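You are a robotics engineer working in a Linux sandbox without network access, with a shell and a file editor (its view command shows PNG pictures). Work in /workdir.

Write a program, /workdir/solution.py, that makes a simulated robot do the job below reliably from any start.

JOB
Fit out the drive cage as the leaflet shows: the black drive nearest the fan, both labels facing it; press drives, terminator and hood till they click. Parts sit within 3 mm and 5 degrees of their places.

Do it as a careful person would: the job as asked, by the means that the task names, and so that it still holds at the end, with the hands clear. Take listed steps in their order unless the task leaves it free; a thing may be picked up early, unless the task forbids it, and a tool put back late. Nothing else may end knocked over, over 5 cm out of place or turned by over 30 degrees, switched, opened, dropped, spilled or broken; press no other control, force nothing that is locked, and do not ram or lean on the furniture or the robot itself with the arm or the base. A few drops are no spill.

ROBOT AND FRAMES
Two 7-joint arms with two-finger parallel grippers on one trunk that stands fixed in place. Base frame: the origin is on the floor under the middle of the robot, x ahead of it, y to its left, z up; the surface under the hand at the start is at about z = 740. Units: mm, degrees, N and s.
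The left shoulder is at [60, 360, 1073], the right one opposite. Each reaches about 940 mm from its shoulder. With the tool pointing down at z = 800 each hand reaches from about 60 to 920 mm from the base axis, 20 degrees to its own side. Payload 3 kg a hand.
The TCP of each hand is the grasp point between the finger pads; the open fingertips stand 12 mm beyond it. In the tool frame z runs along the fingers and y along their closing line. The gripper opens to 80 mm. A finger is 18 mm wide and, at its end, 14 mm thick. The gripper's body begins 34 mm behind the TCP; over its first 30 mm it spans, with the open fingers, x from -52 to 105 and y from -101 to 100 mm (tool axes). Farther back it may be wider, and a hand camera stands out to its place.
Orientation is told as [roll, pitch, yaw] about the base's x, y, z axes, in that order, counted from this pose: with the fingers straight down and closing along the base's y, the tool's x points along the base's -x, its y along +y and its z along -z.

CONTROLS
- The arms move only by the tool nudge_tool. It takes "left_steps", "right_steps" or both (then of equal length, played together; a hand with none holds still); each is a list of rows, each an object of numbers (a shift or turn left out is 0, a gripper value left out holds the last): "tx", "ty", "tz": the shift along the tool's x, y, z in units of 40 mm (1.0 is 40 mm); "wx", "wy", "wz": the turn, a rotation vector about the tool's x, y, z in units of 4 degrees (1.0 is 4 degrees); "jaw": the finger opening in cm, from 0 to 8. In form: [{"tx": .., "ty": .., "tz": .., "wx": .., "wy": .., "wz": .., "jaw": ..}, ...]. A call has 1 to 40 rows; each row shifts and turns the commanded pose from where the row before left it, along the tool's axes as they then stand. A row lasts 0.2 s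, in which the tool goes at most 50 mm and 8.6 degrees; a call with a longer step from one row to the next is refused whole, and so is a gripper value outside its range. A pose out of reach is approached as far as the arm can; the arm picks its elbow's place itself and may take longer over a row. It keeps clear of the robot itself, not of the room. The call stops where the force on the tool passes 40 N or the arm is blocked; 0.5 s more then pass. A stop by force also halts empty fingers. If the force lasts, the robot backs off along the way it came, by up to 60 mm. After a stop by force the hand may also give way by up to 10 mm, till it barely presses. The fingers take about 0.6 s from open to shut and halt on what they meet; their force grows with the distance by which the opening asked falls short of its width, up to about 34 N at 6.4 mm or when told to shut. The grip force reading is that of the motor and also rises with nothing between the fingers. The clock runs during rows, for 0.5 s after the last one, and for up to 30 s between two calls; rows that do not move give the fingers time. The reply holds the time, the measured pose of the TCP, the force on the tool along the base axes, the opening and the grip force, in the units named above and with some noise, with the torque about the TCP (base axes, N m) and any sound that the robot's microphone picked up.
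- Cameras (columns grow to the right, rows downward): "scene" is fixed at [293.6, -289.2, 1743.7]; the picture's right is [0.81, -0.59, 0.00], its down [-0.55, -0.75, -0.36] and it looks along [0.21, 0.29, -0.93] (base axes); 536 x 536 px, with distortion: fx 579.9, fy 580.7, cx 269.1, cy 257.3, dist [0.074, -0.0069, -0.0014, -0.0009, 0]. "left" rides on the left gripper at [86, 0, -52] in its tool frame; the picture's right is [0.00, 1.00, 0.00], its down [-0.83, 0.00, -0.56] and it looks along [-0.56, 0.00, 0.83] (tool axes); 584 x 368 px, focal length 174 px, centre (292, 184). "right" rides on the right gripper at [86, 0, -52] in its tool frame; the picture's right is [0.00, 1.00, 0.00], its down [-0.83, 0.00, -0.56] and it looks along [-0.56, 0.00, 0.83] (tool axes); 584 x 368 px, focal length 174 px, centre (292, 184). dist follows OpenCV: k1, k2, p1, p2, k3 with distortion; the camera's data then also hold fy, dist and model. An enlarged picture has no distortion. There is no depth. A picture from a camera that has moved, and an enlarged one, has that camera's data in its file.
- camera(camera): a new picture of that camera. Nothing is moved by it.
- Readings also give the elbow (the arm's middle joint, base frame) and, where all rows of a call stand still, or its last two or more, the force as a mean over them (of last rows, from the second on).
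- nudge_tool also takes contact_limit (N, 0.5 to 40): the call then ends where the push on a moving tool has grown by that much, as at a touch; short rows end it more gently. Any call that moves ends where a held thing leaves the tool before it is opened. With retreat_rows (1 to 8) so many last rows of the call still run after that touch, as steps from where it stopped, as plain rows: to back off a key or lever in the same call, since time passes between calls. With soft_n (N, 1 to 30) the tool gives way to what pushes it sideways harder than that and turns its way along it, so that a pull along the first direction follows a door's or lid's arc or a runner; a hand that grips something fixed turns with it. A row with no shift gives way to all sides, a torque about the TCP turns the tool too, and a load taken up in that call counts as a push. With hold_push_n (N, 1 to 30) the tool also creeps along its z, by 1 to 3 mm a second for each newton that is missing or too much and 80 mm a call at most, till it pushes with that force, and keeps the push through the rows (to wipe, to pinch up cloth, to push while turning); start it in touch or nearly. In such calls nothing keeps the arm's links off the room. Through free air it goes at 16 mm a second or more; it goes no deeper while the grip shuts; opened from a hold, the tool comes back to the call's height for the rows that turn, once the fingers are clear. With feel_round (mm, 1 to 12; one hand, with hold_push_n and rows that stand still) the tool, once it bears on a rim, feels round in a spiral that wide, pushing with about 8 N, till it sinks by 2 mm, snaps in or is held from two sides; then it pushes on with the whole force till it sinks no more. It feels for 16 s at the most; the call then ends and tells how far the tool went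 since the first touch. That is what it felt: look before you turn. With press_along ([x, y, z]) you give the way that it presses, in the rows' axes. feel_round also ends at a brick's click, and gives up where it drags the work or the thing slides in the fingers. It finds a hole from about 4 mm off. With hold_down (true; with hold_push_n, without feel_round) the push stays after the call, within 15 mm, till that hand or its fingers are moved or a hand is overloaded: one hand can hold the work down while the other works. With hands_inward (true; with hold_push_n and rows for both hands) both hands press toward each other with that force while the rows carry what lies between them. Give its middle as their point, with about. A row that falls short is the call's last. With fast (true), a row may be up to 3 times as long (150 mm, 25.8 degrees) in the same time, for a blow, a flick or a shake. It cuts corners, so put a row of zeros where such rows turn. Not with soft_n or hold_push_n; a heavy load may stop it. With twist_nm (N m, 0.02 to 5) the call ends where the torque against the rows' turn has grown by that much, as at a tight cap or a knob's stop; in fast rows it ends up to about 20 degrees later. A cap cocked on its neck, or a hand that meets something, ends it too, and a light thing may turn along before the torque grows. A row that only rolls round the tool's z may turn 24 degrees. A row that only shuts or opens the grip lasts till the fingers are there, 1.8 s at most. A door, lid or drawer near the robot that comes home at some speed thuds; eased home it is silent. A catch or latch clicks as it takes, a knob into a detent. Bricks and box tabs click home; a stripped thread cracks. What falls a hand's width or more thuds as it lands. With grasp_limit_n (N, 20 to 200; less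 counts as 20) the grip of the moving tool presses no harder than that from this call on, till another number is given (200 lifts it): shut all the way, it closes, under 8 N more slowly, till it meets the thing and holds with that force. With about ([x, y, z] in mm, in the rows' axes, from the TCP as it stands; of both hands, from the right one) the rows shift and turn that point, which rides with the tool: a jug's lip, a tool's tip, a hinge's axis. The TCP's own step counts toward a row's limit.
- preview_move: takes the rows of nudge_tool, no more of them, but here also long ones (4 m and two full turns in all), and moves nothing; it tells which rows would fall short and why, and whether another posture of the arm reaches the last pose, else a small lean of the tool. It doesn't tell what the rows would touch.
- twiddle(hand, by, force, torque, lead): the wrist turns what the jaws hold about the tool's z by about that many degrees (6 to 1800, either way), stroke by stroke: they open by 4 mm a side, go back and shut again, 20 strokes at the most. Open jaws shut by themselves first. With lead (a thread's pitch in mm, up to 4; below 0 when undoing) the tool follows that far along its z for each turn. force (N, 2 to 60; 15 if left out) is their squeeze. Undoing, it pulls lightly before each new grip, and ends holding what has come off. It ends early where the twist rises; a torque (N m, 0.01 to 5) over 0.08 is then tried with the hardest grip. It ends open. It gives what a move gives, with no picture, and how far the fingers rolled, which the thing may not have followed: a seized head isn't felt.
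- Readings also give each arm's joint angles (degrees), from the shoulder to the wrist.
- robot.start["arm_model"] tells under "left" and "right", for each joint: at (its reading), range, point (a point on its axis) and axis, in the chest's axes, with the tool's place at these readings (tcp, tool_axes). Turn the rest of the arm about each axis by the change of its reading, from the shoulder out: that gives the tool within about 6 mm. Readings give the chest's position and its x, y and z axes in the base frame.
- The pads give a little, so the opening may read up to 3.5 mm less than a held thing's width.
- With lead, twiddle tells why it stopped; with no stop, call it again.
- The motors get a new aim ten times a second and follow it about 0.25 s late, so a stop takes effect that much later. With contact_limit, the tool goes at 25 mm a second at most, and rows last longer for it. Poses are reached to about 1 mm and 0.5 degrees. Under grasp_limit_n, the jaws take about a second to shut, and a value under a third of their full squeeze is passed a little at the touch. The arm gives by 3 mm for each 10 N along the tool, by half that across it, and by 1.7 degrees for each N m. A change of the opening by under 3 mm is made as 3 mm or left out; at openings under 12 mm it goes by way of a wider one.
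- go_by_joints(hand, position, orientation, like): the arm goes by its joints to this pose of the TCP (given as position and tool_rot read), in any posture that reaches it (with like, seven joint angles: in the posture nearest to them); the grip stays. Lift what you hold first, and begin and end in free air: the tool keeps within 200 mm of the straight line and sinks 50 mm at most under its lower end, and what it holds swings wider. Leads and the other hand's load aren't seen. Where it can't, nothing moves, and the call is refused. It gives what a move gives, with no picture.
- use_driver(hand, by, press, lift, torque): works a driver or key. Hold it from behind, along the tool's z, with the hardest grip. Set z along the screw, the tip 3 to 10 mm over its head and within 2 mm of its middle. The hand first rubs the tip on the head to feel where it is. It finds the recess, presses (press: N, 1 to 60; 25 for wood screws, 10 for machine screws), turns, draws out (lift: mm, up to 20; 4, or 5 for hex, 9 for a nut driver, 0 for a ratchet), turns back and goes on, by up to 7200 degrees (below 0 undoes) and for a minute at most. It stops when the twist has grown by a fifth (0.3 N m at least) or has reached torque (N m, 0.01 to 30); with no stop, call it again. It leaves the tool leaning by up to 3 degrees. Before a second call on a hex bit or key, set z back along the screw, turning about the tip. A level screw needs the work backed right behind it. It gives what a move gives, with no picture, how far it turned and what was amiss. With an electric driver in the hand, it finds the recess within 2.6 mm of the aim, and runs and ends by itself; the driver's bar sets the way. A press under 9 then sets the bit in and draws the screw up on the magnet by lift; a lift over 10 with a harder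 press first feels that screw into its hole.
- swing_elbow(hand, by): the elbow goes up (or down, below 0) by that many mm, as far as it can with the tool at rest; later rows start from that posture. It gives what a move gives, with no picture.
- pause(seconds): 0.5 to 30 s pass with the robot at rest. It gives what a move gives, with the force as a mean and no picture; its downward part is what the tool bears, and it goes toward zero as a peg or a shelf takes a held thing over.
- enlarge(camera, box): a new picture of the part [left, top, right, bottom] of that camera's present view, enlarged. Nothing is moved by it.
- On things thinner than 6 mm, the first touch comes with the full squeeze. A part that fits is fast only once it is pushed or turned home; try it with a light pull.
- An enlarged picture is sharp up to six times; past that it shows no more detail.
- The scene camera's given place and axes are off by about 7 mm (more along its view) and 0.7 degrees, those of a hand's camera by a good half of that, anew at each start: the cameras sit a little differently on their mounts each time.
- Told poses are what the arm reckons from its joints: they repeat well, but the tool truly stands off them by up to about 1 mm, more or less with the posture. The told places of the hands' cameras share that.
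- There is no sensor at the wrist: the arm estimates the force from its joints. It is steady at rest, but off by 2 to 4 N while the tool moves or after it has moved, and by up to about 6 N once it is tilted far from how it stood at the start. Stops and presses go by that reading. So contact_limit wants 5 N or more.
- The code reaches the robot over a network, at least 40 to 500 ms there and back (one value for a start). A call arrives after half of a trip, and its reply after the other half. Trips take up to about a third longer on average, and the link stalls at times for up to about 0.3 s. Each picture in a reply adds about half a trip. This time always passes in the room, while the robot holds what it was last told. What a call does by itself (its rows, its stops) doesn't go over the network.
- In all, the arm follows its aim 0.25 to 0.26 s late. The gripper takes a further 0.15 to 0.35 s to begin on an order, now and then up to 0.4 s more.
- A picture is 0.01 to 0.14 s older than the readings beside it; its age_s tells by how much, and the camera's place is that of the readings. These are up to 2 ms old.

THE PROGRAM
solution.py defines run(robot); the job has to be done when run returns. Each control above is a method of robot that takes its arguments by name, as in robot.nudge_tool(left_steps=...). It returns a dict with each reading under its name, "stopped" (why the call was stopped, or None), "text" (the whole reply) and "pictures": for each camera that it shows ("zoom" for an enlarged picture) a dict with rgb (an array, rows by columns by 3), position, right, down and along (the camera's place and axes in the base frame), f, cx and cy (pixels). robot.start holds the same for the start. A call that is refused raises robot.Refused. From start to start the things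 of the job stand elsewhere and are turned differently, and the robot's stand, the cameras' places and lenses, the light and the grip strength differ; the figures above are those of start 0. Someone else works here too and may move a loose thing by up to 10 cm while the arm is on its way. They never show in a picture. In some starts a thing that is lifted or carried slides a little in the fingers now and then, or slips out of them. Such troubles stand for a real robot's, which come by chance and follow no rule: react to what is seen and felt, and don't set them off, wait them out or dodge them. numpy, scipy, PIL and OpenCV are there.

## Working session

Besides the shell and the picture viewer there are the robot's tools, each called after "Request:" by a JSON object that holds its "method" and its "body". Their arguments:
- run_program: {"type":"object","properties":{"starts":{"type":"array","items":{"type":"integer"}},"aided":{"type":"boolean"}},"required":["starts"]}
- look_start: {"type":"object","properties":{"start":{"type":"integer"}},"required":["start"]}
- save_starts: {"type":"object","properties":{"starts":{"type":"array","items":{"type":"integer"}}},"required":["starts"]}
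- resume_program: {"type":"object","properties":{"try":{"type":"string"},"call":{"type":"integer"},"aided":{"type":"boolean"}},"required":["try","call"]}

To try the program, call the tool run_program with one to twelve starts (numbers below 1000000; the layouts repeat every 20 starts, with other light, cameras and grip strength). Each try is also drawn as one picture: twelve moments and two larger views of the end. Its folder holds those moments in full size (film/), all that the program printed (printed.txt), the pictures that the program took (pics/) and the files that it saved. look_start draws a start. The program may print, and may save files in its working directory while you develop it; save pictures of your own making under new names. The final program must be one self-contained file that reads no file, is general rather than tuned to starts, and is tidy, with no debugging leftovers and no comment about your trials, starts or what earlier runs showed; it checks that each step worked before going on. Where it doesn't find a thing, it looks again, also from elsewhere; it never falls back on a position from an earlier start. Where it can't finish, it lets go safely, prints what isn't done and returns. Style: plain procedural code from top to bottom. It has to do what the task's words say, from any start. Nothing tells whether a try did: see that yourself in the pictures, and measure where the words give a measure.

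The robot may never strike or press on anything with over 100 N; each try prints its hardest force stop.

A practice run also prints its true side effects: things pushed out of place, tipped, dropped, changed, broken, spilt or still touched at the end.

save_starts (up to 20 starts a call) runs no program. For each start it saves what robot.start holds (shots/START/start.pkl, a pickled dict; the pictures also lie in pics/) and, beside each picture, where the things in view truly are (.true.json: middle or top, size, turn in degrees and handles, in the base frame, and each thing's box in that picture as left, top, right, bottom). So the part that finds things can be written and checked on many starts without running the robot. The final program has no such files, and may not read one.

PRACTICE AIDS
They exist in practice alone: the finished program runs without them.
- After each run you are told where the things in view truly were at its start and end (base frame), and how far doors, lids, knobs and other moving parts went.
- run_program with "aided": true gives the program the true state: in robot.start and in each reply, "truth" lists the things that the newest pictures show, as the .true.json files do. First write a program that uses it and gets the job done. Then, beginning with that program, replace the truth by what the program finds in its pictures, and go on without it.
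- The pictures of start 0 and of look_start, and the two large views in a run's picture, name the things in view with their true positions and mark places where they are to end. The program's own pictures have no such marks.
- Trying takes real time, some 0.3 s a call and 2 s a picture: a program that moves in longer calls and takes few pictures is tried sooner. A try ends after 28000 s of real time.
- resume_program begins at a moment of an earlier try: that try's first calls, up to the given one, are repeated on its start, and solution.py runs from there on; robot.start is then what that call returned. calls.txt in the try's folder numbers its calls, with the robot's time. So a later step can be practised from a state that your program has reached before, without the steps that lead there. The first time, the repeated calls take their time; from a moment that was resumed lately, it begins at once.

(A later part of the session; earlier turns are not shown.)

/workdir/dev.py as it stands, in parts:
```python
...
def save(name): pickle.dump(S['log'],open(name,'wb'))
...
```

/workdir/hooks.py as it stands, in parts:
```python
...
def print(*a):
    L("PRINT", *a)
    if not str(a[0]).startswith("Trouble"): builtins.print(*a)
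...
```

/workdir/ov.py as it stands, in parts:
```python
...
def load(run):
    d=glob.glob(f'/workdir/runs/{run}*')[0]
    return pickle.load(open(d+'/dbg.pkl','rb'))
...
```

```bash
cd /workdir && sed -n 1,330p p5_job.py
```

```text
# ------------------------------------------------------------------------------------------------ job

RAILS = [f"rail {number}" for number in (1, 2, 3, 4)]
RAIL_SEATS = [frame((x, y, 20), (0, 0, 180 * (x > 0))) for x in (-51.1, 51.1) for y in (-25, 25)]
SEATS = {"silver drive": frame((0, 25, 20)), "black drive": frame((0, -25, 20)), "fan": frame((0, -67.45, 44.7)),
         "filter": frame((0, -86.8, 44.7)), "terminator": frame((108.2, -87, 23.4)), "hood": frame((0, 0, 136.8))}
RISE = {"rail": 125, "silver drive": 146, "black drive": 146, "fan": 101, "filter": 101, "terminator": 7, "hood": 31}
CLICKS = ("silver drive", "black drive", "terminator", "hood")


def rise(name, base):
    """How far above its seat a part is clear of the seat's mouth."""
    return RISE[kind(name)] if base == "cage" else min(RISE[kind(name)], 38)


def hover(name, way, gap):
    """The tool's pose at this distance before it takes a part."""
    return raised(WORLD[name] @ way["before"], gap, way_out(WORLD[name] @ way["before"]))


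def approach(name, way):
    """Bring open fingers round a part, looking at it on the way."""
    hand, up = way["hand"], way_out(WORLD[name] @ way["before"])
    travel(hand, hover(name, way, 45), way["opening"])
    if BASE[name]:
        check_holder(hand, BASE[name])
    if tool(hand)[2, 3] > hover(name, way, 45)[2, 3] + 20:
        check_part(hand, name)
        descend(hand, hover(name, way, 45))
    check_part(hand, name)
    move(hand, hover(name, way, 26))
    settle(hand, hover(name, way, 26), (0, 0, 0))
    if creep(hand, -26 - way["deeper"], 8, up) or way["deeper"]:
        if (tool(hand) - hover(name, way, 0))[:3, 3] @ up > 3:
            raise Trouble(f"the fingers met something beside the {name}")
        move(hand, raised(tool(hand), 1.3, up))


def pick(name, way, goal):
    """Take a part and lift it a little."""
    approach(name, way)
    hand, grasp, up = way["hand"], hover(name, way, 0), way_up(name, way)
    grip = twist(untwist(inv(tool(hand)) @ grasp) * (1, 0, 1, 0, 1, 0)) @ inv(way["after"])
    width = jaws(hand, 0)
    if not max(way["width"] - 4.5, 1.5) < width < way["opening"] - PLAY + 3:
        jaws(hand, way["opening"])
        raise Trouble(f"the fingers missed the {name}")
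    ARMS[hand].update(held=name, grip=grip, taken=grip, width=min(width, way["width"]), goal=goal,
                      origin=inv(pose_of(BASE[name])) @ WORLD.pop(name), grasp=inv(pose_of(BASE[name])) @ tool(hand))
    if creep(hand, 45, 15, up):
        creep(hand, (grasp - tool(hand))[:3, 3] @ up, 15, up)
        release(hand, BASE[name])
        if name in CLICKS and gap_between(name, WORLD[name], WORLD["cage"] @ SEATS[name]) < 3:
            CLICKED.add(name)
        raise Trouble(f"the {name} does not come free")


def measure(hand, base, seat):
    """Find the held part and the thing that is to take it in one picture; tells whether that thing has stayed."""
    arm = ARMS[hand]
    name, part = arm["held"], tool(hand) @ arm["taken"]
    mouth = outline(name, WORLD[base] @ seat if base else part)
    picture = look(hand, np.r_[outline(name, part), mouth + (25, 25, 0), mouth - (25, 25, 0)])
    axes = frame(tool(hand)[:3, 3], (0, 0, heading(tool(hand))))
    seen, share = refine(name, part, picture, [(.8, 1.2, .5, .3, .5, .5), (.8, 1.2, 8, .3, .5, .5)], axes)
    # It may have turned as well as slid, above all if it lay loose; but on a short part a small turn cannot be told.
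    if share < (FAIR if BASE[name] else PLAIN if shape_of(name)["high"][2] < 40 else np.inf):
        spreads = [(1.5, 1.2, 1.5, .7, 1.5, .7), (3, 1.5, 6, 3, 4, 4), (5, 3, 6, 8, 8, 12)]
        seen, share = refine(name, part, picture, spreads, axes)
    if share < FAIR:
        raise Trouble(f"the {name} does not show in the hand")
    arm["grip"] = inv(tool(hand)) @ seen
    if gap_between(name, seen, part) > 4:
        arm["taken"] = arm["grip"]
    in_sight = (np.abs(project(picture, mouth[::2]) / picture["size"] - .5) < .5).all(1).any()
    hidden = base in STOCK and showing(base, WORLD[base], picture) < 100
    return not (base and in_sight) or hidden or base_stands(base, picture)


def has_room(hand, pose):
    """Whether a pose that has been corrected by what was seen is still fit for the arm and the hand."""
    return 285 < posture(hand, pose)[2] < 712 and clearance(hand, pose, round(ARMS[hand]["width"]), WORLD) > -10


def align(hand, base, seat):
    """Bring the held part to just above the mouth of its seat."""
    arm = ARMS[hand]
    name, over = arm["held"], raised(seat, rise(arm["held"], base) + 6)
    searched = False
    for _ in range(6):
        if not measure(hand, base, seat) and not searched:
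            find_again(hand, base)
            searched = True
            travel(hand, WORLD[base] @ over @ inv(arm["grip"]))
            continue
        goal = WORLD[base] @ over @ inv(arm["grip"])
        if not (has_room(hand, goal) and has_room(hand, WORLD[base] @ seat @ inv(arm["grip"]))):
            raise Trouble(f"the {name}'s place is out of reach")
        miss = np.linalg.norm(((goal - tool(hand)) @ arm["grip"])[:3, 3])
        if tool(hand)[2, 3] > goal[2, 3] + 4:
            descend(hand, goal)
        elif np.abs(untwist(inv(goal) @ tool(hand))[3:]).max() > .6 or miss > 4:
            move(hand, goal)
        settle(hand, goal, arm["grip"][:3, 3])
        if miss < 3:
            return
    raise Trouble(f"the {name} could not be lined up")


def height_left(hand, base, seat):
    return (tool(hand) @ ARMS[hand]["grip"] - WORLD[base] @ seat)[2, 3]


def touched_lightly():
    """Whether the last move ended at the light push that it was asked to feel for."""
    return "as was asked" in str(NOW["stopped"])


def sink(hand, base, seat):
    """Lower the held part as far as it goes; once it is in the mouth, a light catch gets another push."""
    for limit in (7, 8, 11):
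        touched = creep(hand, -height_left(hand, base, seat) - 9, limit)
        if not (touched_lightly() and 7 < height_left(hand, base, seat) < rise(ARMS[hand]["held"], base) - 22):
            break
    return height_left(hand, base, seat) if touched else np.inf


def press(hand, clicks, rest):
    """Press the held part straight down, harder and harder, and ease off again; tells whether it has clicked."""
    for force in (13, 18, 22, 26, 29, 32, 34, 34, 34):
        if NOW["clicks"] == clicks:
            bear(hand, rest + (0, 0, force))
    if NOW["clicks"] > clicks:
        CLICKED.add(ARMS[hand]["held"])
    for force in (18, 4, 2):
        bear(hand, rest + (0, 0, force))
    return NOW["clicks"] > clicks


def insert(hand, base, seat):
    """Put the held part into its seat, trying again a little aside where it catches."""
    arm, clicks = ARMS[hand], NOW["clicks"]
    name = arm["held"]
    latches = name in CLICKS and base == "cage"
    travel(hand, WORLD[base] @ seat @ inv(arm["grip"]))
    for offset in ((0, 0), (0, 0), (1, 0), (-1, 0), (0, 1), (0, -1)):
        align(hand, base, seat @ frame((*offset, 0)))
        top, rest = arm["aim"], np.array(NOW[hand + "_force"])
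        height = sink(hand, base, seat)
        if (height < 9 and press(hand, clicks, rest)) if latches else height < 3.5:
            return
        if creep(hand, top[2, 3] - arm["aim"][2, 3], 14) and latches and height_left(hand, base, seat) < 2:
            CLICKED.add(name)
            return
    raise Trouble(f"the {name} does not go home")


def bring_over(hand, goal):
    travel(hand, goal)
    move(hand, raised(goal, max(ARMS[hand]["aim"][2, 3] - goal[2, 3], 0)), 15)


def lower(hand, height):
    """Lower the hand to about this height, until its load rests; a light touch high up gets another push."""
    rest = np.array(NOW[hand + "_force"])
    for limit in (7, 9):
        creep(hand, min(height - ARMS[hand]["aim"][2, 3], 0) - 15, limit)
        if not (touched_lightly() and tool(hand)[2, 3] > height + 15):
            break
    bear(hand, rest + (0, 0, 1.5))


def lay(hand, place):
    """Put the held part on the table, allowing for how it sits in the fingers if the hand has room for that."""
    planned = place @ inv(ARMS[hand]["grip"])
    travel(hand, planned)
    measure(hand, None, place)
    corrected = place @ inv(ARMS[hand]["grip"])
    goal = corrected if has_room(hand, corrected) else planned
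    bring_over(hand, goal)
    lower(hand, goal[2, 3])


def release(hand, base):
    arm = ARMS[hand]
    name, arm["held"] = arm["held"], None
    WORLD[name], BASE[name] = tool(hand) @ arm["grip"], base
    jaws(hand, NOW[hand + "_width"] + PLAY)
    upright = abs(WORLD[name][2, 2]) > .75
    move(hand, raised(arm["aim"], 45) if upright else raised(arm["aim"], -60, arm["aim"][:3, 2]), 10)


def seated(hand, name, seat, enough=FAIR):
    """Whether a part that has been let go is seen in its seat, from here or from a second standpoint."""
    for yaw in (None, -30, 30):
        top = outline(name, WORLD["cage"] @ seat)[1::2]
        if yaw is not None:
            travel(hand, viewpoint(hand, top.mean(0), 200, yaw))
        picture = look(hand, np.r_[top + (30, 30, 10), top - (30, 30, 40)])
        if not base_stands("cage", picture):
            find_again(hand, "cage")
            continue
        place = WORLD["cage"] @ seat
        seen, share = refine(name, place, picture, [(.5, .5, .7, .2, .2, .7), (1.5, 1.5, 5, 1, 1, 2)])
        if share > enough and gap_between(name, seen, place) < 3:
            WORLD[name], BASE[name] = standing(WORLD["cage"]) @ seat, "cage"
            return True
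    return False


def dropped_in(name, seat):
    """Whether a part that was lost above its seat has come to sit in it."""
    place = WORLD["cage"] @ seat
    hand = min(ARMS, key=lambda hand: np.linalg.norm((tool(hand) - place)[:3, 3]))
    above = np.linalg.norm((last_seen(name) - place)[:2, 3]) < 12
    return above and seated(hand, name, seat, PLAIN)


def put_back(hand):
    """Return the held part to its pocket, or else set it down where it was taken."""
    arm = ARMS[hand]
    name = arm["held"]
    if name in CLICKED:
        release(hand, "cage")
    elif BASE[name] and attempt(insert, hand, BASE[name], arm["origin"]):
        release(hand, None)  # as a loose part, it gets a close look before the next try
    elif arm["held"]:
        grasp = pose_of(BASE[name]) @ arm["grasp"]
        attempt(bring_over, hand, grasp)
        if arm["held"]:
            lower(hand, grasp[2, 3])
            release(hand, None)


def next_leg(name, goal):
    """The next way and stop for a part: the goal, else a pocket, else the table, standing or first lying on it."""
    _, way, stop = route(name, WORLD[name], goal, [pockets(name)])
    if not way:
        stands = clearings(name, [(0, 0, 0)], 35) if shape_of(name)["high"][2] < 120 else []  # tall parts would topple
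        beds = [clearings(name, [rest, -rest], 55) for rest in np.array([(0, 90, 0), (90, 0, 0)])]
        _, way, stop = route(name, WORLD[name], goal, [pockets(name), stands, *beds])
    return way, stop


def drag(name):
    """Draw a loose part that no hand can take out into the open, with the shut fingertips pressed on it."""
    hand, pose, shift = next(drags(name) if not BASE[name] else iter(()), (None, None, None))
    if not hand:
        raise Trouble(f"no arm can bring the {name} to its place")
    travel(hand, pose, 0)
    descend(hand, raised(pose, 12))
    creep(hand, -24, 6)
    follow(hand, line(hand, ARMS[hand]["aim"], frame(shift) @ ARMS[hand]["aim"], 4), hold_push_n=6, soft_n=10)
    ARMS[hand]["aim"] = tool(hand)
    WORLD[name] = frame((tool(hand) - pose)[:3, 3] * (1, 1, 0)) @ WORLD[name]
    move(hand, raised(tool(hand), 45), 10)


def install(name, seat):
    """Bring a part to its seat in the cage, in one leg or several."""
    for _ in range(6):
        if name in CLICKED:
            WORLD[name], BASE[name] = WORLD["cage"] @ seat, "cage"
            return
        if not BASE[name]:
            if name not in CLICKS and dropped_in(name, seat):
                return
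            seek(name)
        if name == "hood":
            seat = min((seat, seat @ HALF_TURN), key=lambda pose: cost_of(name, WORLD[name], WORLD["cage"] @ pose))
        way, target = next_leg(name, ("cage", seat))
        if not way:
            drag(name)
            raise Trouble(f"the {name} lay where no hand could take it")
        base, stop = target
        if base in STOCK and not BASE[name]:  # once in the hand, the part may hide the holder
            travel(way["hand"], viewpoint(way["hand"], carry(WORLD[base], (0, 0, 70)), 300), 80)
            check_holder(way["hand"], base)
        pick(name, way, pose_of(base) @ stop)
        if base:
            insert(way["hand"], base, stop)
        else:
            lay(way["hand"], stop)
        release(way["hand"], base)
        WORLD[name] = pose_of(base) @ stop
        if base == "cage" and (seated(way["hand"], name, seat) or name in CLICKED):
            return
        if base == "cage":
            BASE[name] = None
            break
    raise Trouble(f"the {name} does not sit in its place")


def survey(hand, holder):
    """Find the cage, calibrate the hand's camera on it, and find the holder on that side."""
    WORLD["cage"] = discover(hand, "cage", (650, 0), {})
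    calibrate(hand)
    take_stock(hand, holder, WORLD["cage"][:2, 3] + (-20, 280 * ARMS[hand]["side"]))
    if hand == "right":
        NOW["wall"] = WORLD[holder][1, 3] - 340
    else:
        NOW["back"] = max(np.mean([WORLD[holder][0, 3] for holder in STOCK]) + 200,
                          outline("cage", WORLD["cage"])[:, 0].max() + 40)  # the leaflet leans back from this x


def empty_hands():
    """Put back what the hands hold; tells whether they are empty."""
    for hand in 2 * list(ARMS):
        if ARMS[hand]["held"]:
            attempt(put_back, hand)
    return not any(arm["held"] for arm in ARMS.values())


def fit_out(to_do):
    """Install the listed parts in their order and strike them off; a troublesome rail waits for the other rails."""
    for hand, arm in ARMS.items():
        move(hand, raised(arm["aim"], max(parking(hand)[2, 3] - arm["aim"][2, 3], 0)))
    for hand, holder in (("right", "drive holder"), ("left", "rail holder")):
        if not any(attempt(survey, hand, holder) for _ in range(4)):
            return
    costs = np.array([[cost_of(name, WORLD[name], WORLD["cage"] @ seat) for seat in RAIL_SEATS] for name in RAILS])
    seats = {RAILS[i]: RAIL_SEATS[j] for i, j in zip(*linear_sum_assignment((costs + 1) ** 2))} | SEATS
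    troubles = dict.fromkeys(to_do, 0)
    while empty_hands() and to_do and max(troubles.values()) < 10:
        name = min((name for name in to_do if kind(name) == kind(to_do[0])), key=lambda name: troubles[name] // 2)
        if attempt(install, name, seats[name]):
            to_do.remove(name)
        else:
```

```bash
cd /workdir && cat mont.py | head -30; python3 - <<'E'
import json,glob
from PIL import Image, ImageDraw
fs=[f for f in sorted(glob.glob('runs/062_start279/pics/*_zoom.png')) if 194<=int(f.split('/')[-1][:3])<=224]
W=Image.new('RGB',(4*320,((len(fs)+3)//4)*240))
for i,f in enumerate(fs):
    j=json.load(open(f[:-4]+'.json'))
    print(f[-12:], [round(x) for x in j['position']])
    im=Image.open(f).convert('RGB'); im.thumbnail((320,240)); ImageDraw.Draw(im).text((2,2),f[-12:],fill=(255,255,0))
    W.paste(im,(i%4*320,i//4*240))
W.save('v/m279.png')
E
```

```text
import pickle,cv2,numpy as np,sys
def mont(ims,cols,out='v/m.png',sc=1):
    ims=list(ims)
    while len(ims)%cols: ims.append(np.zeros_like(ims[0]))
    m=np.vstack([np.hstack(ims[i:i+cols]) for i in range(0,len(ims),cols)])
    if sc!=1: m=cv2.resize(m,None,fx=sc,fy=sc,interpolation=cv2.INTER_AREA if sc<1 else cv2.INTER_CUBIC)
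    cv2.imwrite(out,m)
def gam(im,g=0.7): return (255*(im/255.)**g).astype(np.uint8)
if __name__=='__main__':
    L=pickle.load(open(sys.argv[1],'rb')); idx=eval(sys.argv[2]); cols=int(sys.argv[3]); sc=float(sys.argv[4]) if len(sys.argv)>4 else 1
    ims=[]
    for i in idx:
        im=gam(cv2.rotate(L[i]['rgb'][:,:,::-1].copy(),cv2.ROTATE_180)); cv2.putText(im,f"{i} {L[i].get('tag','')}",(5,18),0,0.55,(0,255,255),1); ims.append(im)
    mont(ims,cols,sc=sc)
195_zoom.png [734, -407, 996]
196_zoom.png [734, -407, 996]
207_zoom.png [628, -45, 1126]
211_zoom.png [628, -44, 1104]
```

View /workdir/v/m279.png

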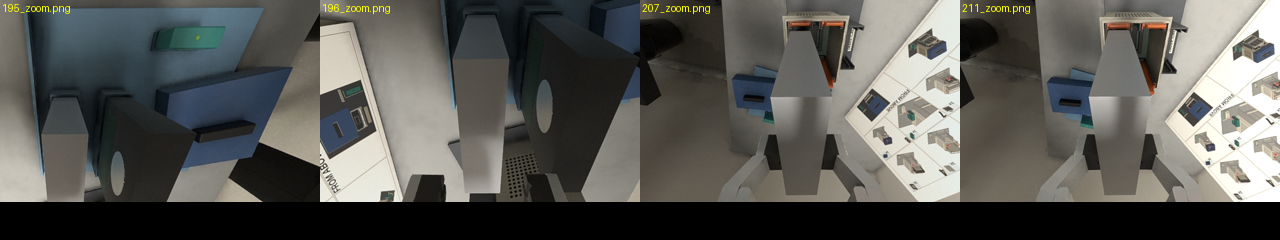

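```bash
cd /workdir && cat p3_motion.py; sed -n 330,400p p5_job.py
```

```text
# --------------------------------------------------------------------------------------------- motion

NOW = {}  # the robot and its latest readings
ARMS = {"left": dict(side=1), "right": dict(side=-1)}
OTHER = {"left": "right", "right": "left"}
WORLD = {}  # the pose of each thing that is not in a hand
BASE = {}  # for each part, the holder or cage that it stands on; None if it lies loose
HINTS = {}  # for a part that has slipped out, the poses at which it may have come to rest
CLICKED = set()


class Trouble(Exception):
    """A step did not go as planned."""


def attempt(step, *arguments):
    """Do a step and tell whether it worked."""
    try:
        step(*arguments)
    except Trouble as trouble:
        print(f"Trouble: {trouble}.")
        return False
    return True


def call(control, **arguments):
    try:
        reply = getattr(NOW["robot"], control)(**arguments)
    except NOW["robot"].Refused as refusal:
        raise Trouble(f"{control} was refused: {refusal}") from refusal
    NOW.update(reply)
    NOW["clicks"] += any(sound in str(reply.get("heard")) for sound in ("snap", "click"))
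    return reply


def tool(hand):
    return frame(NOW[hand + "_position"], NOW[hand + "_tool_rot"]) @ DOWN


def pose_of(base):
    return WORLD[base] if base else np.eye(4)


def camera_pose(shot):
    pose = frame(shot["position"])
    pose[:3, :3] = Rotation.from_matrix(np.transpose([shot["right"], shot["down"], shot["along"]])).as_matrix()
    return pose


def wake(robot):
    NOW.update(robot.start, robot=robot, clicks=0)
    for notes in (WORLD, BASE, HINTS, CLICKED):
        notes.clear()
    for hand, arm in ARMS.items():
        shot = robot.start["pictures"][hand]
        shoulder = NOW["chest position"] + np.dot(robot.start["arm_model"][hand]["point"][0], NOW["chest axes"])
        ground = np.median(shot["rgb"], (0, 1)) + 1  # mostly the grey table, so it tells the camera's colour cast
        arm.update(aim=tool(hand), shoulder=shoulder, camera=inv(tool(hand)) @ camera_pose(shot), mount=np.eye(4),
                   lens={key: shot[key] for key in ("f", "cx", "cy")}, size=np.array(shot["rgb"].shape[1::-1]),
                   balance=np.float32((1.02, 1, .94) * (ground[1] / ground)), clarity=.8, held=None)
    NOW["wall"] = ARMS["right"]["shoulder"][1] - 190  # the y beyond which the room is not taken to be free


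def posture(hand, pose):
    """The arm at this tool pose, elbow up: elbow, wrist, the span from shoulder to wrist and the wrist's angles."""
    shoulder, (x, y, axis, tcp) = ARMS[hand]["shoulder"], np.moveaxis(pose[..., :3, :], -1, 0)
    forearm = unit(tcp - shoulder)
    for _ in range(4):
        out = unit(forearm - axis * dot(forearm, axis))
        wrist = tcp - 207 * axis - 88 * out
        way = unit(wrist - shoulder)
        span, up = dot(wrist - shoulder, way), unit((0, 0, 1) - way * way[..., 2:])
        near = (span ** 2 + 326.6 ** 2 - 392.8 ** 2) / (2 * span)
        elbow = shoulder + near * way + np.sqrt(np.maximum(326.6 ** 2 - near ** 2, 0)) * up
        forearm = unit(wrist - elbow - 82 * up)
    roll, bend = np.arccos(np.clip([dot(unit(np.cross(forearm, axis)), np.cross(up, way)), dot(forearm, axis)], -1, 1))
    turn = -ARMS[hand]["side"] * np.arctan2(dot(out, y), -dot(out, x))
    return elbow, wrist, span[..., 0], np.degrees([roll, bend, turn])[..., 0]


def within_reach(hand, pose, span=706):
    """The pose, drawn level towards the shoulder as far as the arm needs."""
    for _ in range(3):
        inward = unit((ARMS[hand]["shoulder"] - pose[:3, 3]) * (1, 1, 0))
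        pose = frame(inward * max(posture(hand, pose)[2] - span, 0)) @ pose
    return pose


def stance(hand, pose):
    """Position, roll, pitch and yaw, with the yaw counted within the wrist's range."""
    roll, pitch, yaw = Rotation.from_matrix((pose @ DOWN)[:3, :3]).as_euler("xyz", degrees=True)
    x, y, _ = pose[:3, 3] - ARMS[hand]["shoulder"]
    middle = np.degrees(np.arctan2(y, x)) - 45 * ARMS[hand]["side"]
    return np.r_[pose[:3, 3], roll, pitch, middle + wrap(yaw - middle)]


def line(hand, start, goal, step=40, eased=True):
    """Poses one row apart from `start` to `goal`."""
    a, b = stance(hand, start), stance(hand, goal)
    rows = max(np.linalg.norm((b - a)[:3]) / step, np.abs(b - a)[3:].sum() / 7.5)
    count = int(rows) + (3 if eased and rows > .3 else 1)
    pace = np.minimum(np.minimum(np.arange(count) + 1, count - np.arange(count)), 3 if eased else 1) / 3
    return [frame(s[:3], s[3:]) @ DOWN for s in a + np.outer(np.cumsum(pace) / pace.sum(), b - a)]


def follow(hand, poses, jaw=None, **options):
    """Take the tool through poses that are one row apart; tells why it stopped, if it did."""
    arm = ARMS[hand]
    for first in range(0, len(poses), 40):
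        batch = poses[first:first + 40]
        steps = [untwist(inv(a) @ b) / (40, 40, 40, 4, 4, 4) for a, b in zip([arm["aim"]] + batch, batch)]
        rows = [dict(zip(("tx", "ty", "tz", "wx", "wy", "wz"), step.tolist())) for step in steps]
        if jaw is not None:
            rows[0]["jaw"] = min(jaw / 10, 8)
        stopped = call("nudge_tool", **{hand + "_steps": rows}, **options)["stopped"]
        arm["aim"] = tool(hand) if stopped else batch[-1]
        if arm["held"] and NOW[hand + "_width"] < arm["width"] - 2:
            name, arm["held"] = arm["held"], None
            WORLD[name], BASE[name] = pose_of(BASE[name]) @ arm["origin"], None
            HINTS[name] = [standing(tool(hand) @ arm["grip"], TABLE - shape_of(name)["low"][2]), arm["goal"]]
            raise Trouble(f"the {name} slipped out of the fingers")
        if stopped:
            return stopped
    return None


def glide(hand, poses, jaw=None):
    """A move through free air, which has to arrive; where it falls short, the rest is tried once more."""
    for _ in range(2):
        stopped = follow(hand, poses, jaw)
        miss = np.linalg.norm(untwist(inv(poses[-1]) @ tool(hand)).reshape(2, 3), axis=1)
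        if (miss > (2.5, 1.5)).any():
            ARMS[hand]["aim"] = tool(hand)
        if not stopped and (miss < (8, 4)).all():
            return
        if stopped or miss[0] > 30:
            break
        poses = line(hand, tool(hand), poses[-1])
    raise Trouble(f"the {hand} arm did not arrive ({stopped or 'out of reach'})")


def move(hand, goal, step=40, jaw=None):
    glide(hand, line(hand, ARMS[hand]["aim"], goal, step), jaw)


def creep(hand, by, limit, up=(0, 0, 1)):
    """A straight move up or down, slowest near both ends, that ends at a push of `limit`; tells whether it did."""
    start, way = ARMS[hand]["aim"], [0]
    while way[-1] < abs(by):
        way.append(min(way[-1] + (4.9 if 26 < way[-1] < abs(by) - 18 else 2.2), abs(by)))
    stopped = follow(hand, [raised(start, np.sign(by) * gone, up) for gone in way[1:]], contact_limit=limit)
    if "row's line" in str(stopped):
        ARMS[hand]["aim"] = raised(start, (tool(hand) - start)[:3, 3] @ up, up)
    return bool(stopped)


def descend(hand, goal):
    """Level to above the goal, then down to it; nothing may be in the way."""
    drop = max(ARMS[hand]["aim"][2, 3] - goal[2, 3], 0)
    move(hand, raised(goal, drop), 15)
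    if drop > 0 and creep(hand, -drop, 8):
        move(hand, raised(ARMS[hand]["aim"], 8))
        raise Trouble(f"the {hand} hand met something on its way down")


def settle(hand, goal, tip):
    """Bring the point `tip` of the tool frame onto its place at `goal`, by the running mean of the arm's misses."""
    for count in (1, 2, 3):
        miss = carry(goal, tip) - carry(tool(hand), tip)
        if np.linalg.norm(miss[:2]) < .4 and abs(miss[2]) < 1:
            return
        move(hand, frame(miss / max(count - .5, 1)) @ ARMS[hand]["aim"])


def bear(hand, force):
    """Shift the aim by as much as the arm gives, so that the force on the tool comes close to this one."""
    axes, aim = tool(hand)[:3, :3], ARMS[hand]["aim"]
    shift = axes @ ((NOW[hand + "_force"] - force) @ axes * (.13, .13, .29))
    follow(hand, [frame(shift * part) @ aim for part in (.5, 1, 1, 1, 1)])


def jaws(hand, opening):
    """Open or shut the fingers; gives their width, or 0 if the hand was pushed away meanwhile."""
    stopped = follow(hand, [ARMS[hand]["aim"]], opening)
    follow(hand, [ARMS[hand]["aim"]] * 2)
    return 0 if stopped else NOW[hand + "_width"]


def ceiling():
    """A height a little above all things."""
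    return max([outline(name, place)[:, 2].max() for name, place in WORLD.items()] + [TABLE + 165]) + 22


def aloft(pose, load=None):
    """The pose, shifted so that the hand and its load (name and grip) pass over all things and clear of the wall."""
    points = gripper(80)["points"] if load is None else np.r_[gripper(80)["points"], outline(*load)]
    return frame(np.maximum((-np.inf, NOW["wall"], ceiling()) - carry(pose, points).min(0), 0)) @ pose


def load_of(hand):
    return (ARMS[hand]["held"], ARMS[hand]["grip"]) if ARMS[hand]["held"] else None


def straighten(hand):
    """Turns of the hand draw the elbow aside; bring it back to the top, with the tool where it is."""
    joints, (x, y, _) = np.array(NOW[hand + "_joint angles"]), tool(hand)[:3, 3] - ARMS[hand]["shoulder"]
    if abs(joints[2]) > 15:
        joints[[0, 2]] = np.degrees(np.arctan2(y, x)), 0
        with contextlib.suppress(Trouble):
            call("go_by_joints", hand=hand, position=NOW[hand + "_position"], orientation=NOW[hand + "_tool_rot"],
                 like=joints.tolist())
        ARMS[hand]["aim"] = tool(hand)


def travel(hand, goal, jaw=None):
    """Up and across to above the goal, with the other arm out of the way. Empty fingers take the opening."""
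    start, load = ARMS[hand]["aim"], load_of(hand)
    if not np.allclose(goal, parking(hand)):
        park(OTHER[hand])
    up = within_reach(hand, aloft(start, load))
    path = [] if np.allclose(start, up, atol=.5) else line(hand, start, up)
    if not load:
        if path:
            glide(hand, path)
        straighten(hand)
        path = []
    for pose in line(hand, up, aloft(goal, load), 36):
        path += line(hand, ([ARMS[hand]["aim"]] + path)[-1], within_reach(hand, aloft(pose, load)), 48, False)
    glide(hand, path, None if load else jaw)
    if not load:
        straighten(hand)


def parking(hand):
    """The left hand waits out to its side, the right one short of the wall."""
    shoulder = ARMS[hand]["shoulder"]
    aside = 280 if hand == "left" else NOW["wall"] + 190 - shoulder[1]
    return frame(shoulder + (0, 0, 77), (0, 0, np.degrees(np.arcsin(aside / 480)))) @ frame((480, 0, 0)) @ DOWN


def park(hand):
    if np.linalg.norm((ARMS[hand]["aim"] - parking(hand))[:3, 3]) > 20:
        travel(hand, parking(hand))


def clearance(hand, pose, opening, things):
    """The least gap between the hand or forearm at this pose and the things or the bounds of the free room."""
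    body = gripper(opening)
    elbow, wrist = posture(hand, pose)[:2]
    forearm = wrist + np.outer(np.linspace(0, 1, 9), elbow - wrist)
    points = carry(pose, body["points"][::3])
    bounds = np.array([(0, 0, 1), (0, 1, 0), (-.81, 0, .58), (0, -.71, .71)])
    sides = (0, NOW["wall"], 0, WORLD["rail holder"][1, 3] + 400)
    limits = (bounds * [(NOW["back"], y, TABLE) for y in sides]).sum(1)
    gap = (np.minimum((carry(pose, body["points"]) @ bounds.T).min(0), (forearm @ bounds.T).min(0) - 65) - limits).min()
    for name, place in things.items():
        shape = shape_of(name)
        if gap > 0 and np.linalg.norm(place[:2, 3] - pose[:2, 3]) < 450:
            gap = min(gap, distance(shape, carry(inv(place), points)).min(),
                      distance(shape, carry(inv(place), forearm)).min() - 65,
                      distance(body, carry(inv(pose) @ place, shape["points"][::2])).min())
    return gap
        else:
            troubles[name] += 1


def run(robot):
    wake(robot)
    to_do = RAILS + list(SEATS)
    attempt(fit_out, to_do)
    for hand in ARMS:
        attempt(park, hand)
    print(f"Not done: {', '.join(to_do)}." if to_do else "The cage is fitted out.")
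```

```bash
cd /workdir && python3 - <<'E'
import json,glob
from PIL import Image, ImageDraw
fs=[f for f in sorted(glob.glob('runs/062_start279/pics/*_zoom.png')) if 212<=int(f.split('/')[-1][:3])<=275]
fs=fs[:16]
W=Image.new('RGB',(4*320,((len(fs)+3)//4)*205))
for i,f in enumerate(fs):
    j=json.load(open(f[:-4]+'.json'))
    print(f[-12:], [round(x) for x in j['position']], [round(x,2) for x in j['along']])
    im=Image.open(f).convert('RGB'); im.thumbnail((320,240)); ImageDraw.Draw(im).text((2,2),f[-12:],fill=(255,255,0))
    W.paste(im,(i%4*320,i//4*205))
W.save('v/m279.png')
E
grep -n enlarge runs/062_start279/calls.txt | wc -l; ls runs/062_start279/pics/*_zoom.png | wc -l
```

```text
227_zoom.png [628, -46, 994] [0.14, -0.55, -0.82]
230_zoom.png [676, -404, 996] [0.04, 0.56, -0.83]
231_zoom.png [676, -404, 996] [0.04, 0.56, -0.83]
243_zoom.png [564, -185, 1145] [0.53, 0.18, -0.83]
245_zoom.png [598, -38, 1146] [0.39, -0.41, -0.83]
247_zoom.png [682, -278, 1146] [0.06, 0.56, -0.83]
252_zoom.png [636, 100, 1022] [0.22, -0.1, -0.97]
254_zoom.png [789, 142, 986] [-0.1, -0.62, -0.78]
257_zoom.png [707, -42, 986] [0.4, 0.49, -0.77]
262_zoom.png [658, 98, 1145] [0.51, -0.23, -0.83]
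266_zoom.png [637, 102, 1022] [0.22, -0.1, -0.97]
271_zoom.png [790, 145, 986] [-0.1, -0.62, -0.77]
274_zoom.png [708, -39, 987] [0.4, 0.49, -0.78]
86
86
```

View /workdir/v/m279.png

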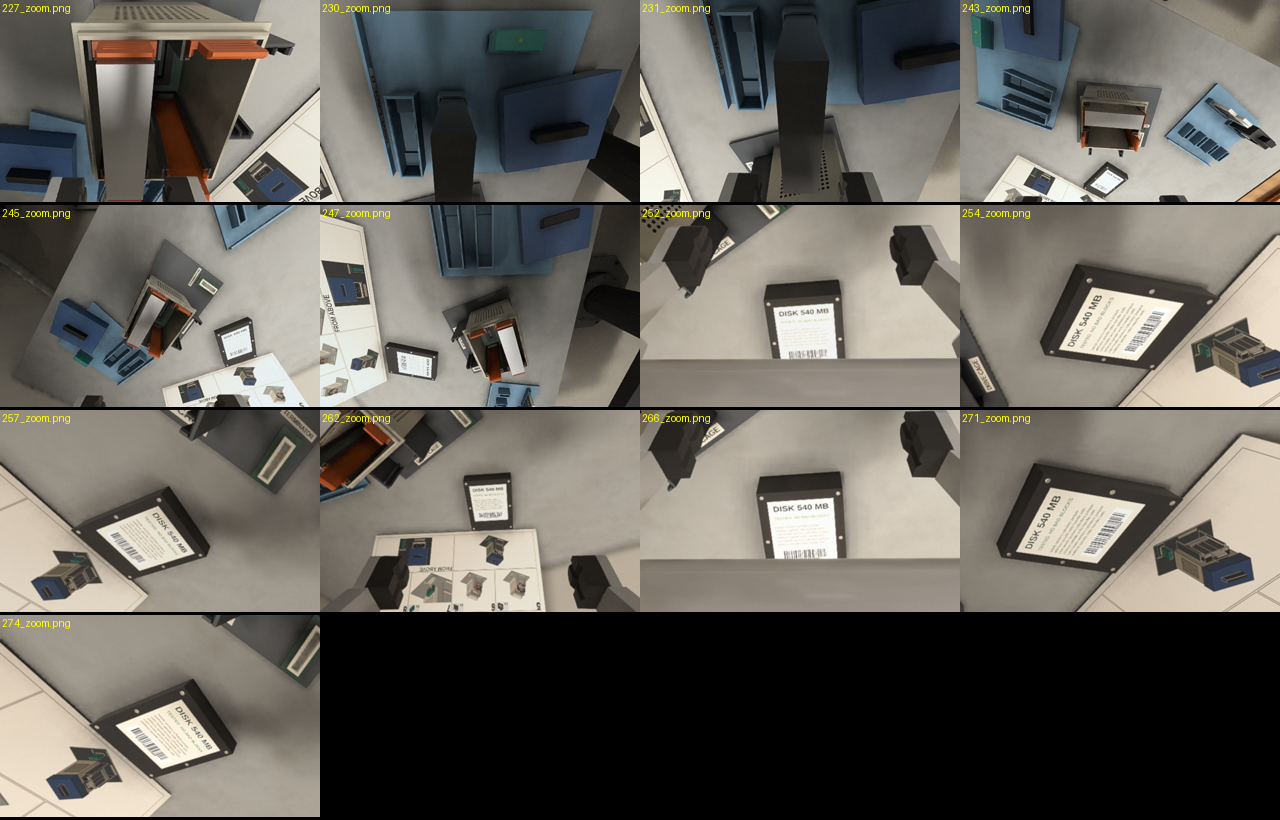

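```bash
cd /workdir && for r in $(ls runs | cut -c1-3 | sort -u); do n=$(ls -d runs/${r}_* | wc -l); if [ $n -ge 4 ]; then echo "$r n=$n: $(grep -h -o "the [a-z0-9 ]* slipped" runs/${r}_*/printed.txt | sort | uniq -c | tr -s ' ' | tr '\n' ';')"; fi; done; echo; grep -l "drive slipped" runs/*/printed.txt | while read f; do echo "$f: $(tail -1 $f | cut -c1-100)"; done; cat truth.py; sed -n 1,60p tv.py | cut -c1-200
```

```text
007 n=8: 
013 n=4:  1 the silver drive slipped;
015 n=6:  1 the hood slipped; 1 the rail 4 slipped;
016 n=12:  1 the black drive slipped; 1 the hood slipped; 2 the rail 2 slipped; 1 the terminator slipped;
019 n=10: 
020 n=12:  1 the rail 1 slipped; 1 the rail 3 slipped;
023 n=4:  4 the rail 1 slipped; 4 the rail 2 slipped; 4 the rail 3 slipped; 5 the rail 4 slipped;
028 n=12: 
029 n=10: 
030 n=6: 
031 n=12: 
032 n=8: 
033 n=12: 
037 n=12: 
038 n=12:  1 the black drive slipped; 1 the fan slipped;
044 n=12: 
045 n=12: 
046 n=8: 
047 n=12:  1 the fan slipped; 1 the filter slipped; 1 the hood slipped; 1 the rail 2 slipped; 1 the rail 3 slipped; 1 the rail 4 slipped; 4 the terminator slipped;
048 n=4: 
049 n=12: 
050 n=12:  1 the hood slipped; 1 the rail 1 slipped; 1 the rail 4 slipped; 2 the terminator slipped;
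053 n=12:  1 the fan slipped; 1 the filter slipped; 1 the hood slipped; 1 the rail 1 slipped; 4 the rail 3 slipped;
059 n=12: 
062 n=12:  1 the black drive slipped; 2 the fan slipped; 1 the rail 2 slipped;

runs/013_start7/printed.txt: real s 267 pics 48 clicks 0
runs/016_start28/printed.txt: real s 724 pics 83 clicks 4
runs/038_start220/printed.txt: Not done: black drive, fan, filter, terminator, hood.
runs/062_start279/printed.txt: Not done: black drive, fan, filter, terminator, hood.
import json,numpy as np
def truth(s):
    d={}
    for c in ['scene','left','right']:
        for t in json.load(open(f'/workdir/shots/{s}/pics/000_{c}.true.json'))['things']: d[(t['name'],tuple(t['centre']))]=t
    return list(d.values())
import pickle,time,sys
exec(open('p1_shapes.py').read()+open('p2_vision.py').read())
from truth import truth
from mont import mont,gam
def pic_of(v,opening=80):
    P=np.eye(4);P[:3,:3]=Rotation.from_matrix(np.array([v['right'],v['down'],v['along']]).T).as_matrix();P[:3,3]=v['position']
    T=np.eye(4);T[:3,3]=v['tcp'][0];T[:3,:3]=v['tcp'][1]
    return prepare(v,P,[(FING,T)])
FING=solid(hand_blocks(80,2))
NAMES={'drive cage':'cage','rail holder':'rail holder','drive holder':'drive holder','silver disk drive':'silver drive','black disk drive':'black drive','fan cassette':'fan','dust filter':'filter','te
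def tpose(t):
    n=NAMES[t['name']];s=SHAPES[n];yaw=t['yaw']+(180 if n=='rail' else 0)
    c=(s['low']+s['high'])/2
    return n,frame(t['centre'],(0,0,yaw))@frame(-c)
def draw(pic,items,scene=[],sc=1.5):
    im=cv2.resize(gam(pic['rgb'][:,:,::-1].copy()),None,fx=sc,fy=sc,interpolation=cv2.INTER_CUBIC)
    for shape,pose in items:
        pts,px,n,step,w=edges_in(pic,shape,pose,scene)
        if not len(px): continue
        pl,st=matches(pic,px,n,step,5);ok=(st*np.exp(-.5*(pl/1.2)**2)).max(1)
        for p,o,ww in zip(px,ok,w):
            q=((p+.5)*sc-.5)
            cv2.circle(im,(int(q[0]*16),int(q[1]*16)),int(8+10*ww),(0,255,0) if o>.4 else (0,0,255),-1,cv2.LINE_AA,4)
    return cv2.rotate(im,cv2.ROTATE_180)
if __name__=='__main__':
    print({k:(len(s['points']),len(s['normals'])) for k,s in SHAPES.items()})
    for s in (2,3,5,7,10,12,14,15):
        L=pickle.load(open(f'runs/007_start{s}/views.pkl','rb'))
        T={}
        for v in L:
            for t in v['truth']:
                if t['name'] in NAMES: n,p=tpose(t);T[n]=p
        for n,i,ar,h in (('cage',2,(650,0),0),('cage',3,(650,0),0),('rail holder',0,(620,250),0),('drive holder',4,(620,-280),0),('hood',4,(560,-280),9.5),('fan',0,(560,250),9.5)):
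            pic=pic_of(L[i]);t0=time.time()
            c=search(SHAPES[n],TABLE+h,pic,np.array(ar),250,6);t1=time.time()
            f=[fit(SHAPES[n],p,[pic],[],(4,4,4,.5,.5,2)) for p in c]
            out=[]
            for p,q in f:
                e=untwist(inv(T[n])@p);out.append(f"{q:.2f}({np.hypot(*e[:2]):.0f},{wrap(heading(p)-heading(T[n])):.0f})")
            print(s,n,i,f'{t1-t0:.1f}s {time.time()-t1:.1f}s',' '.join(out))
```

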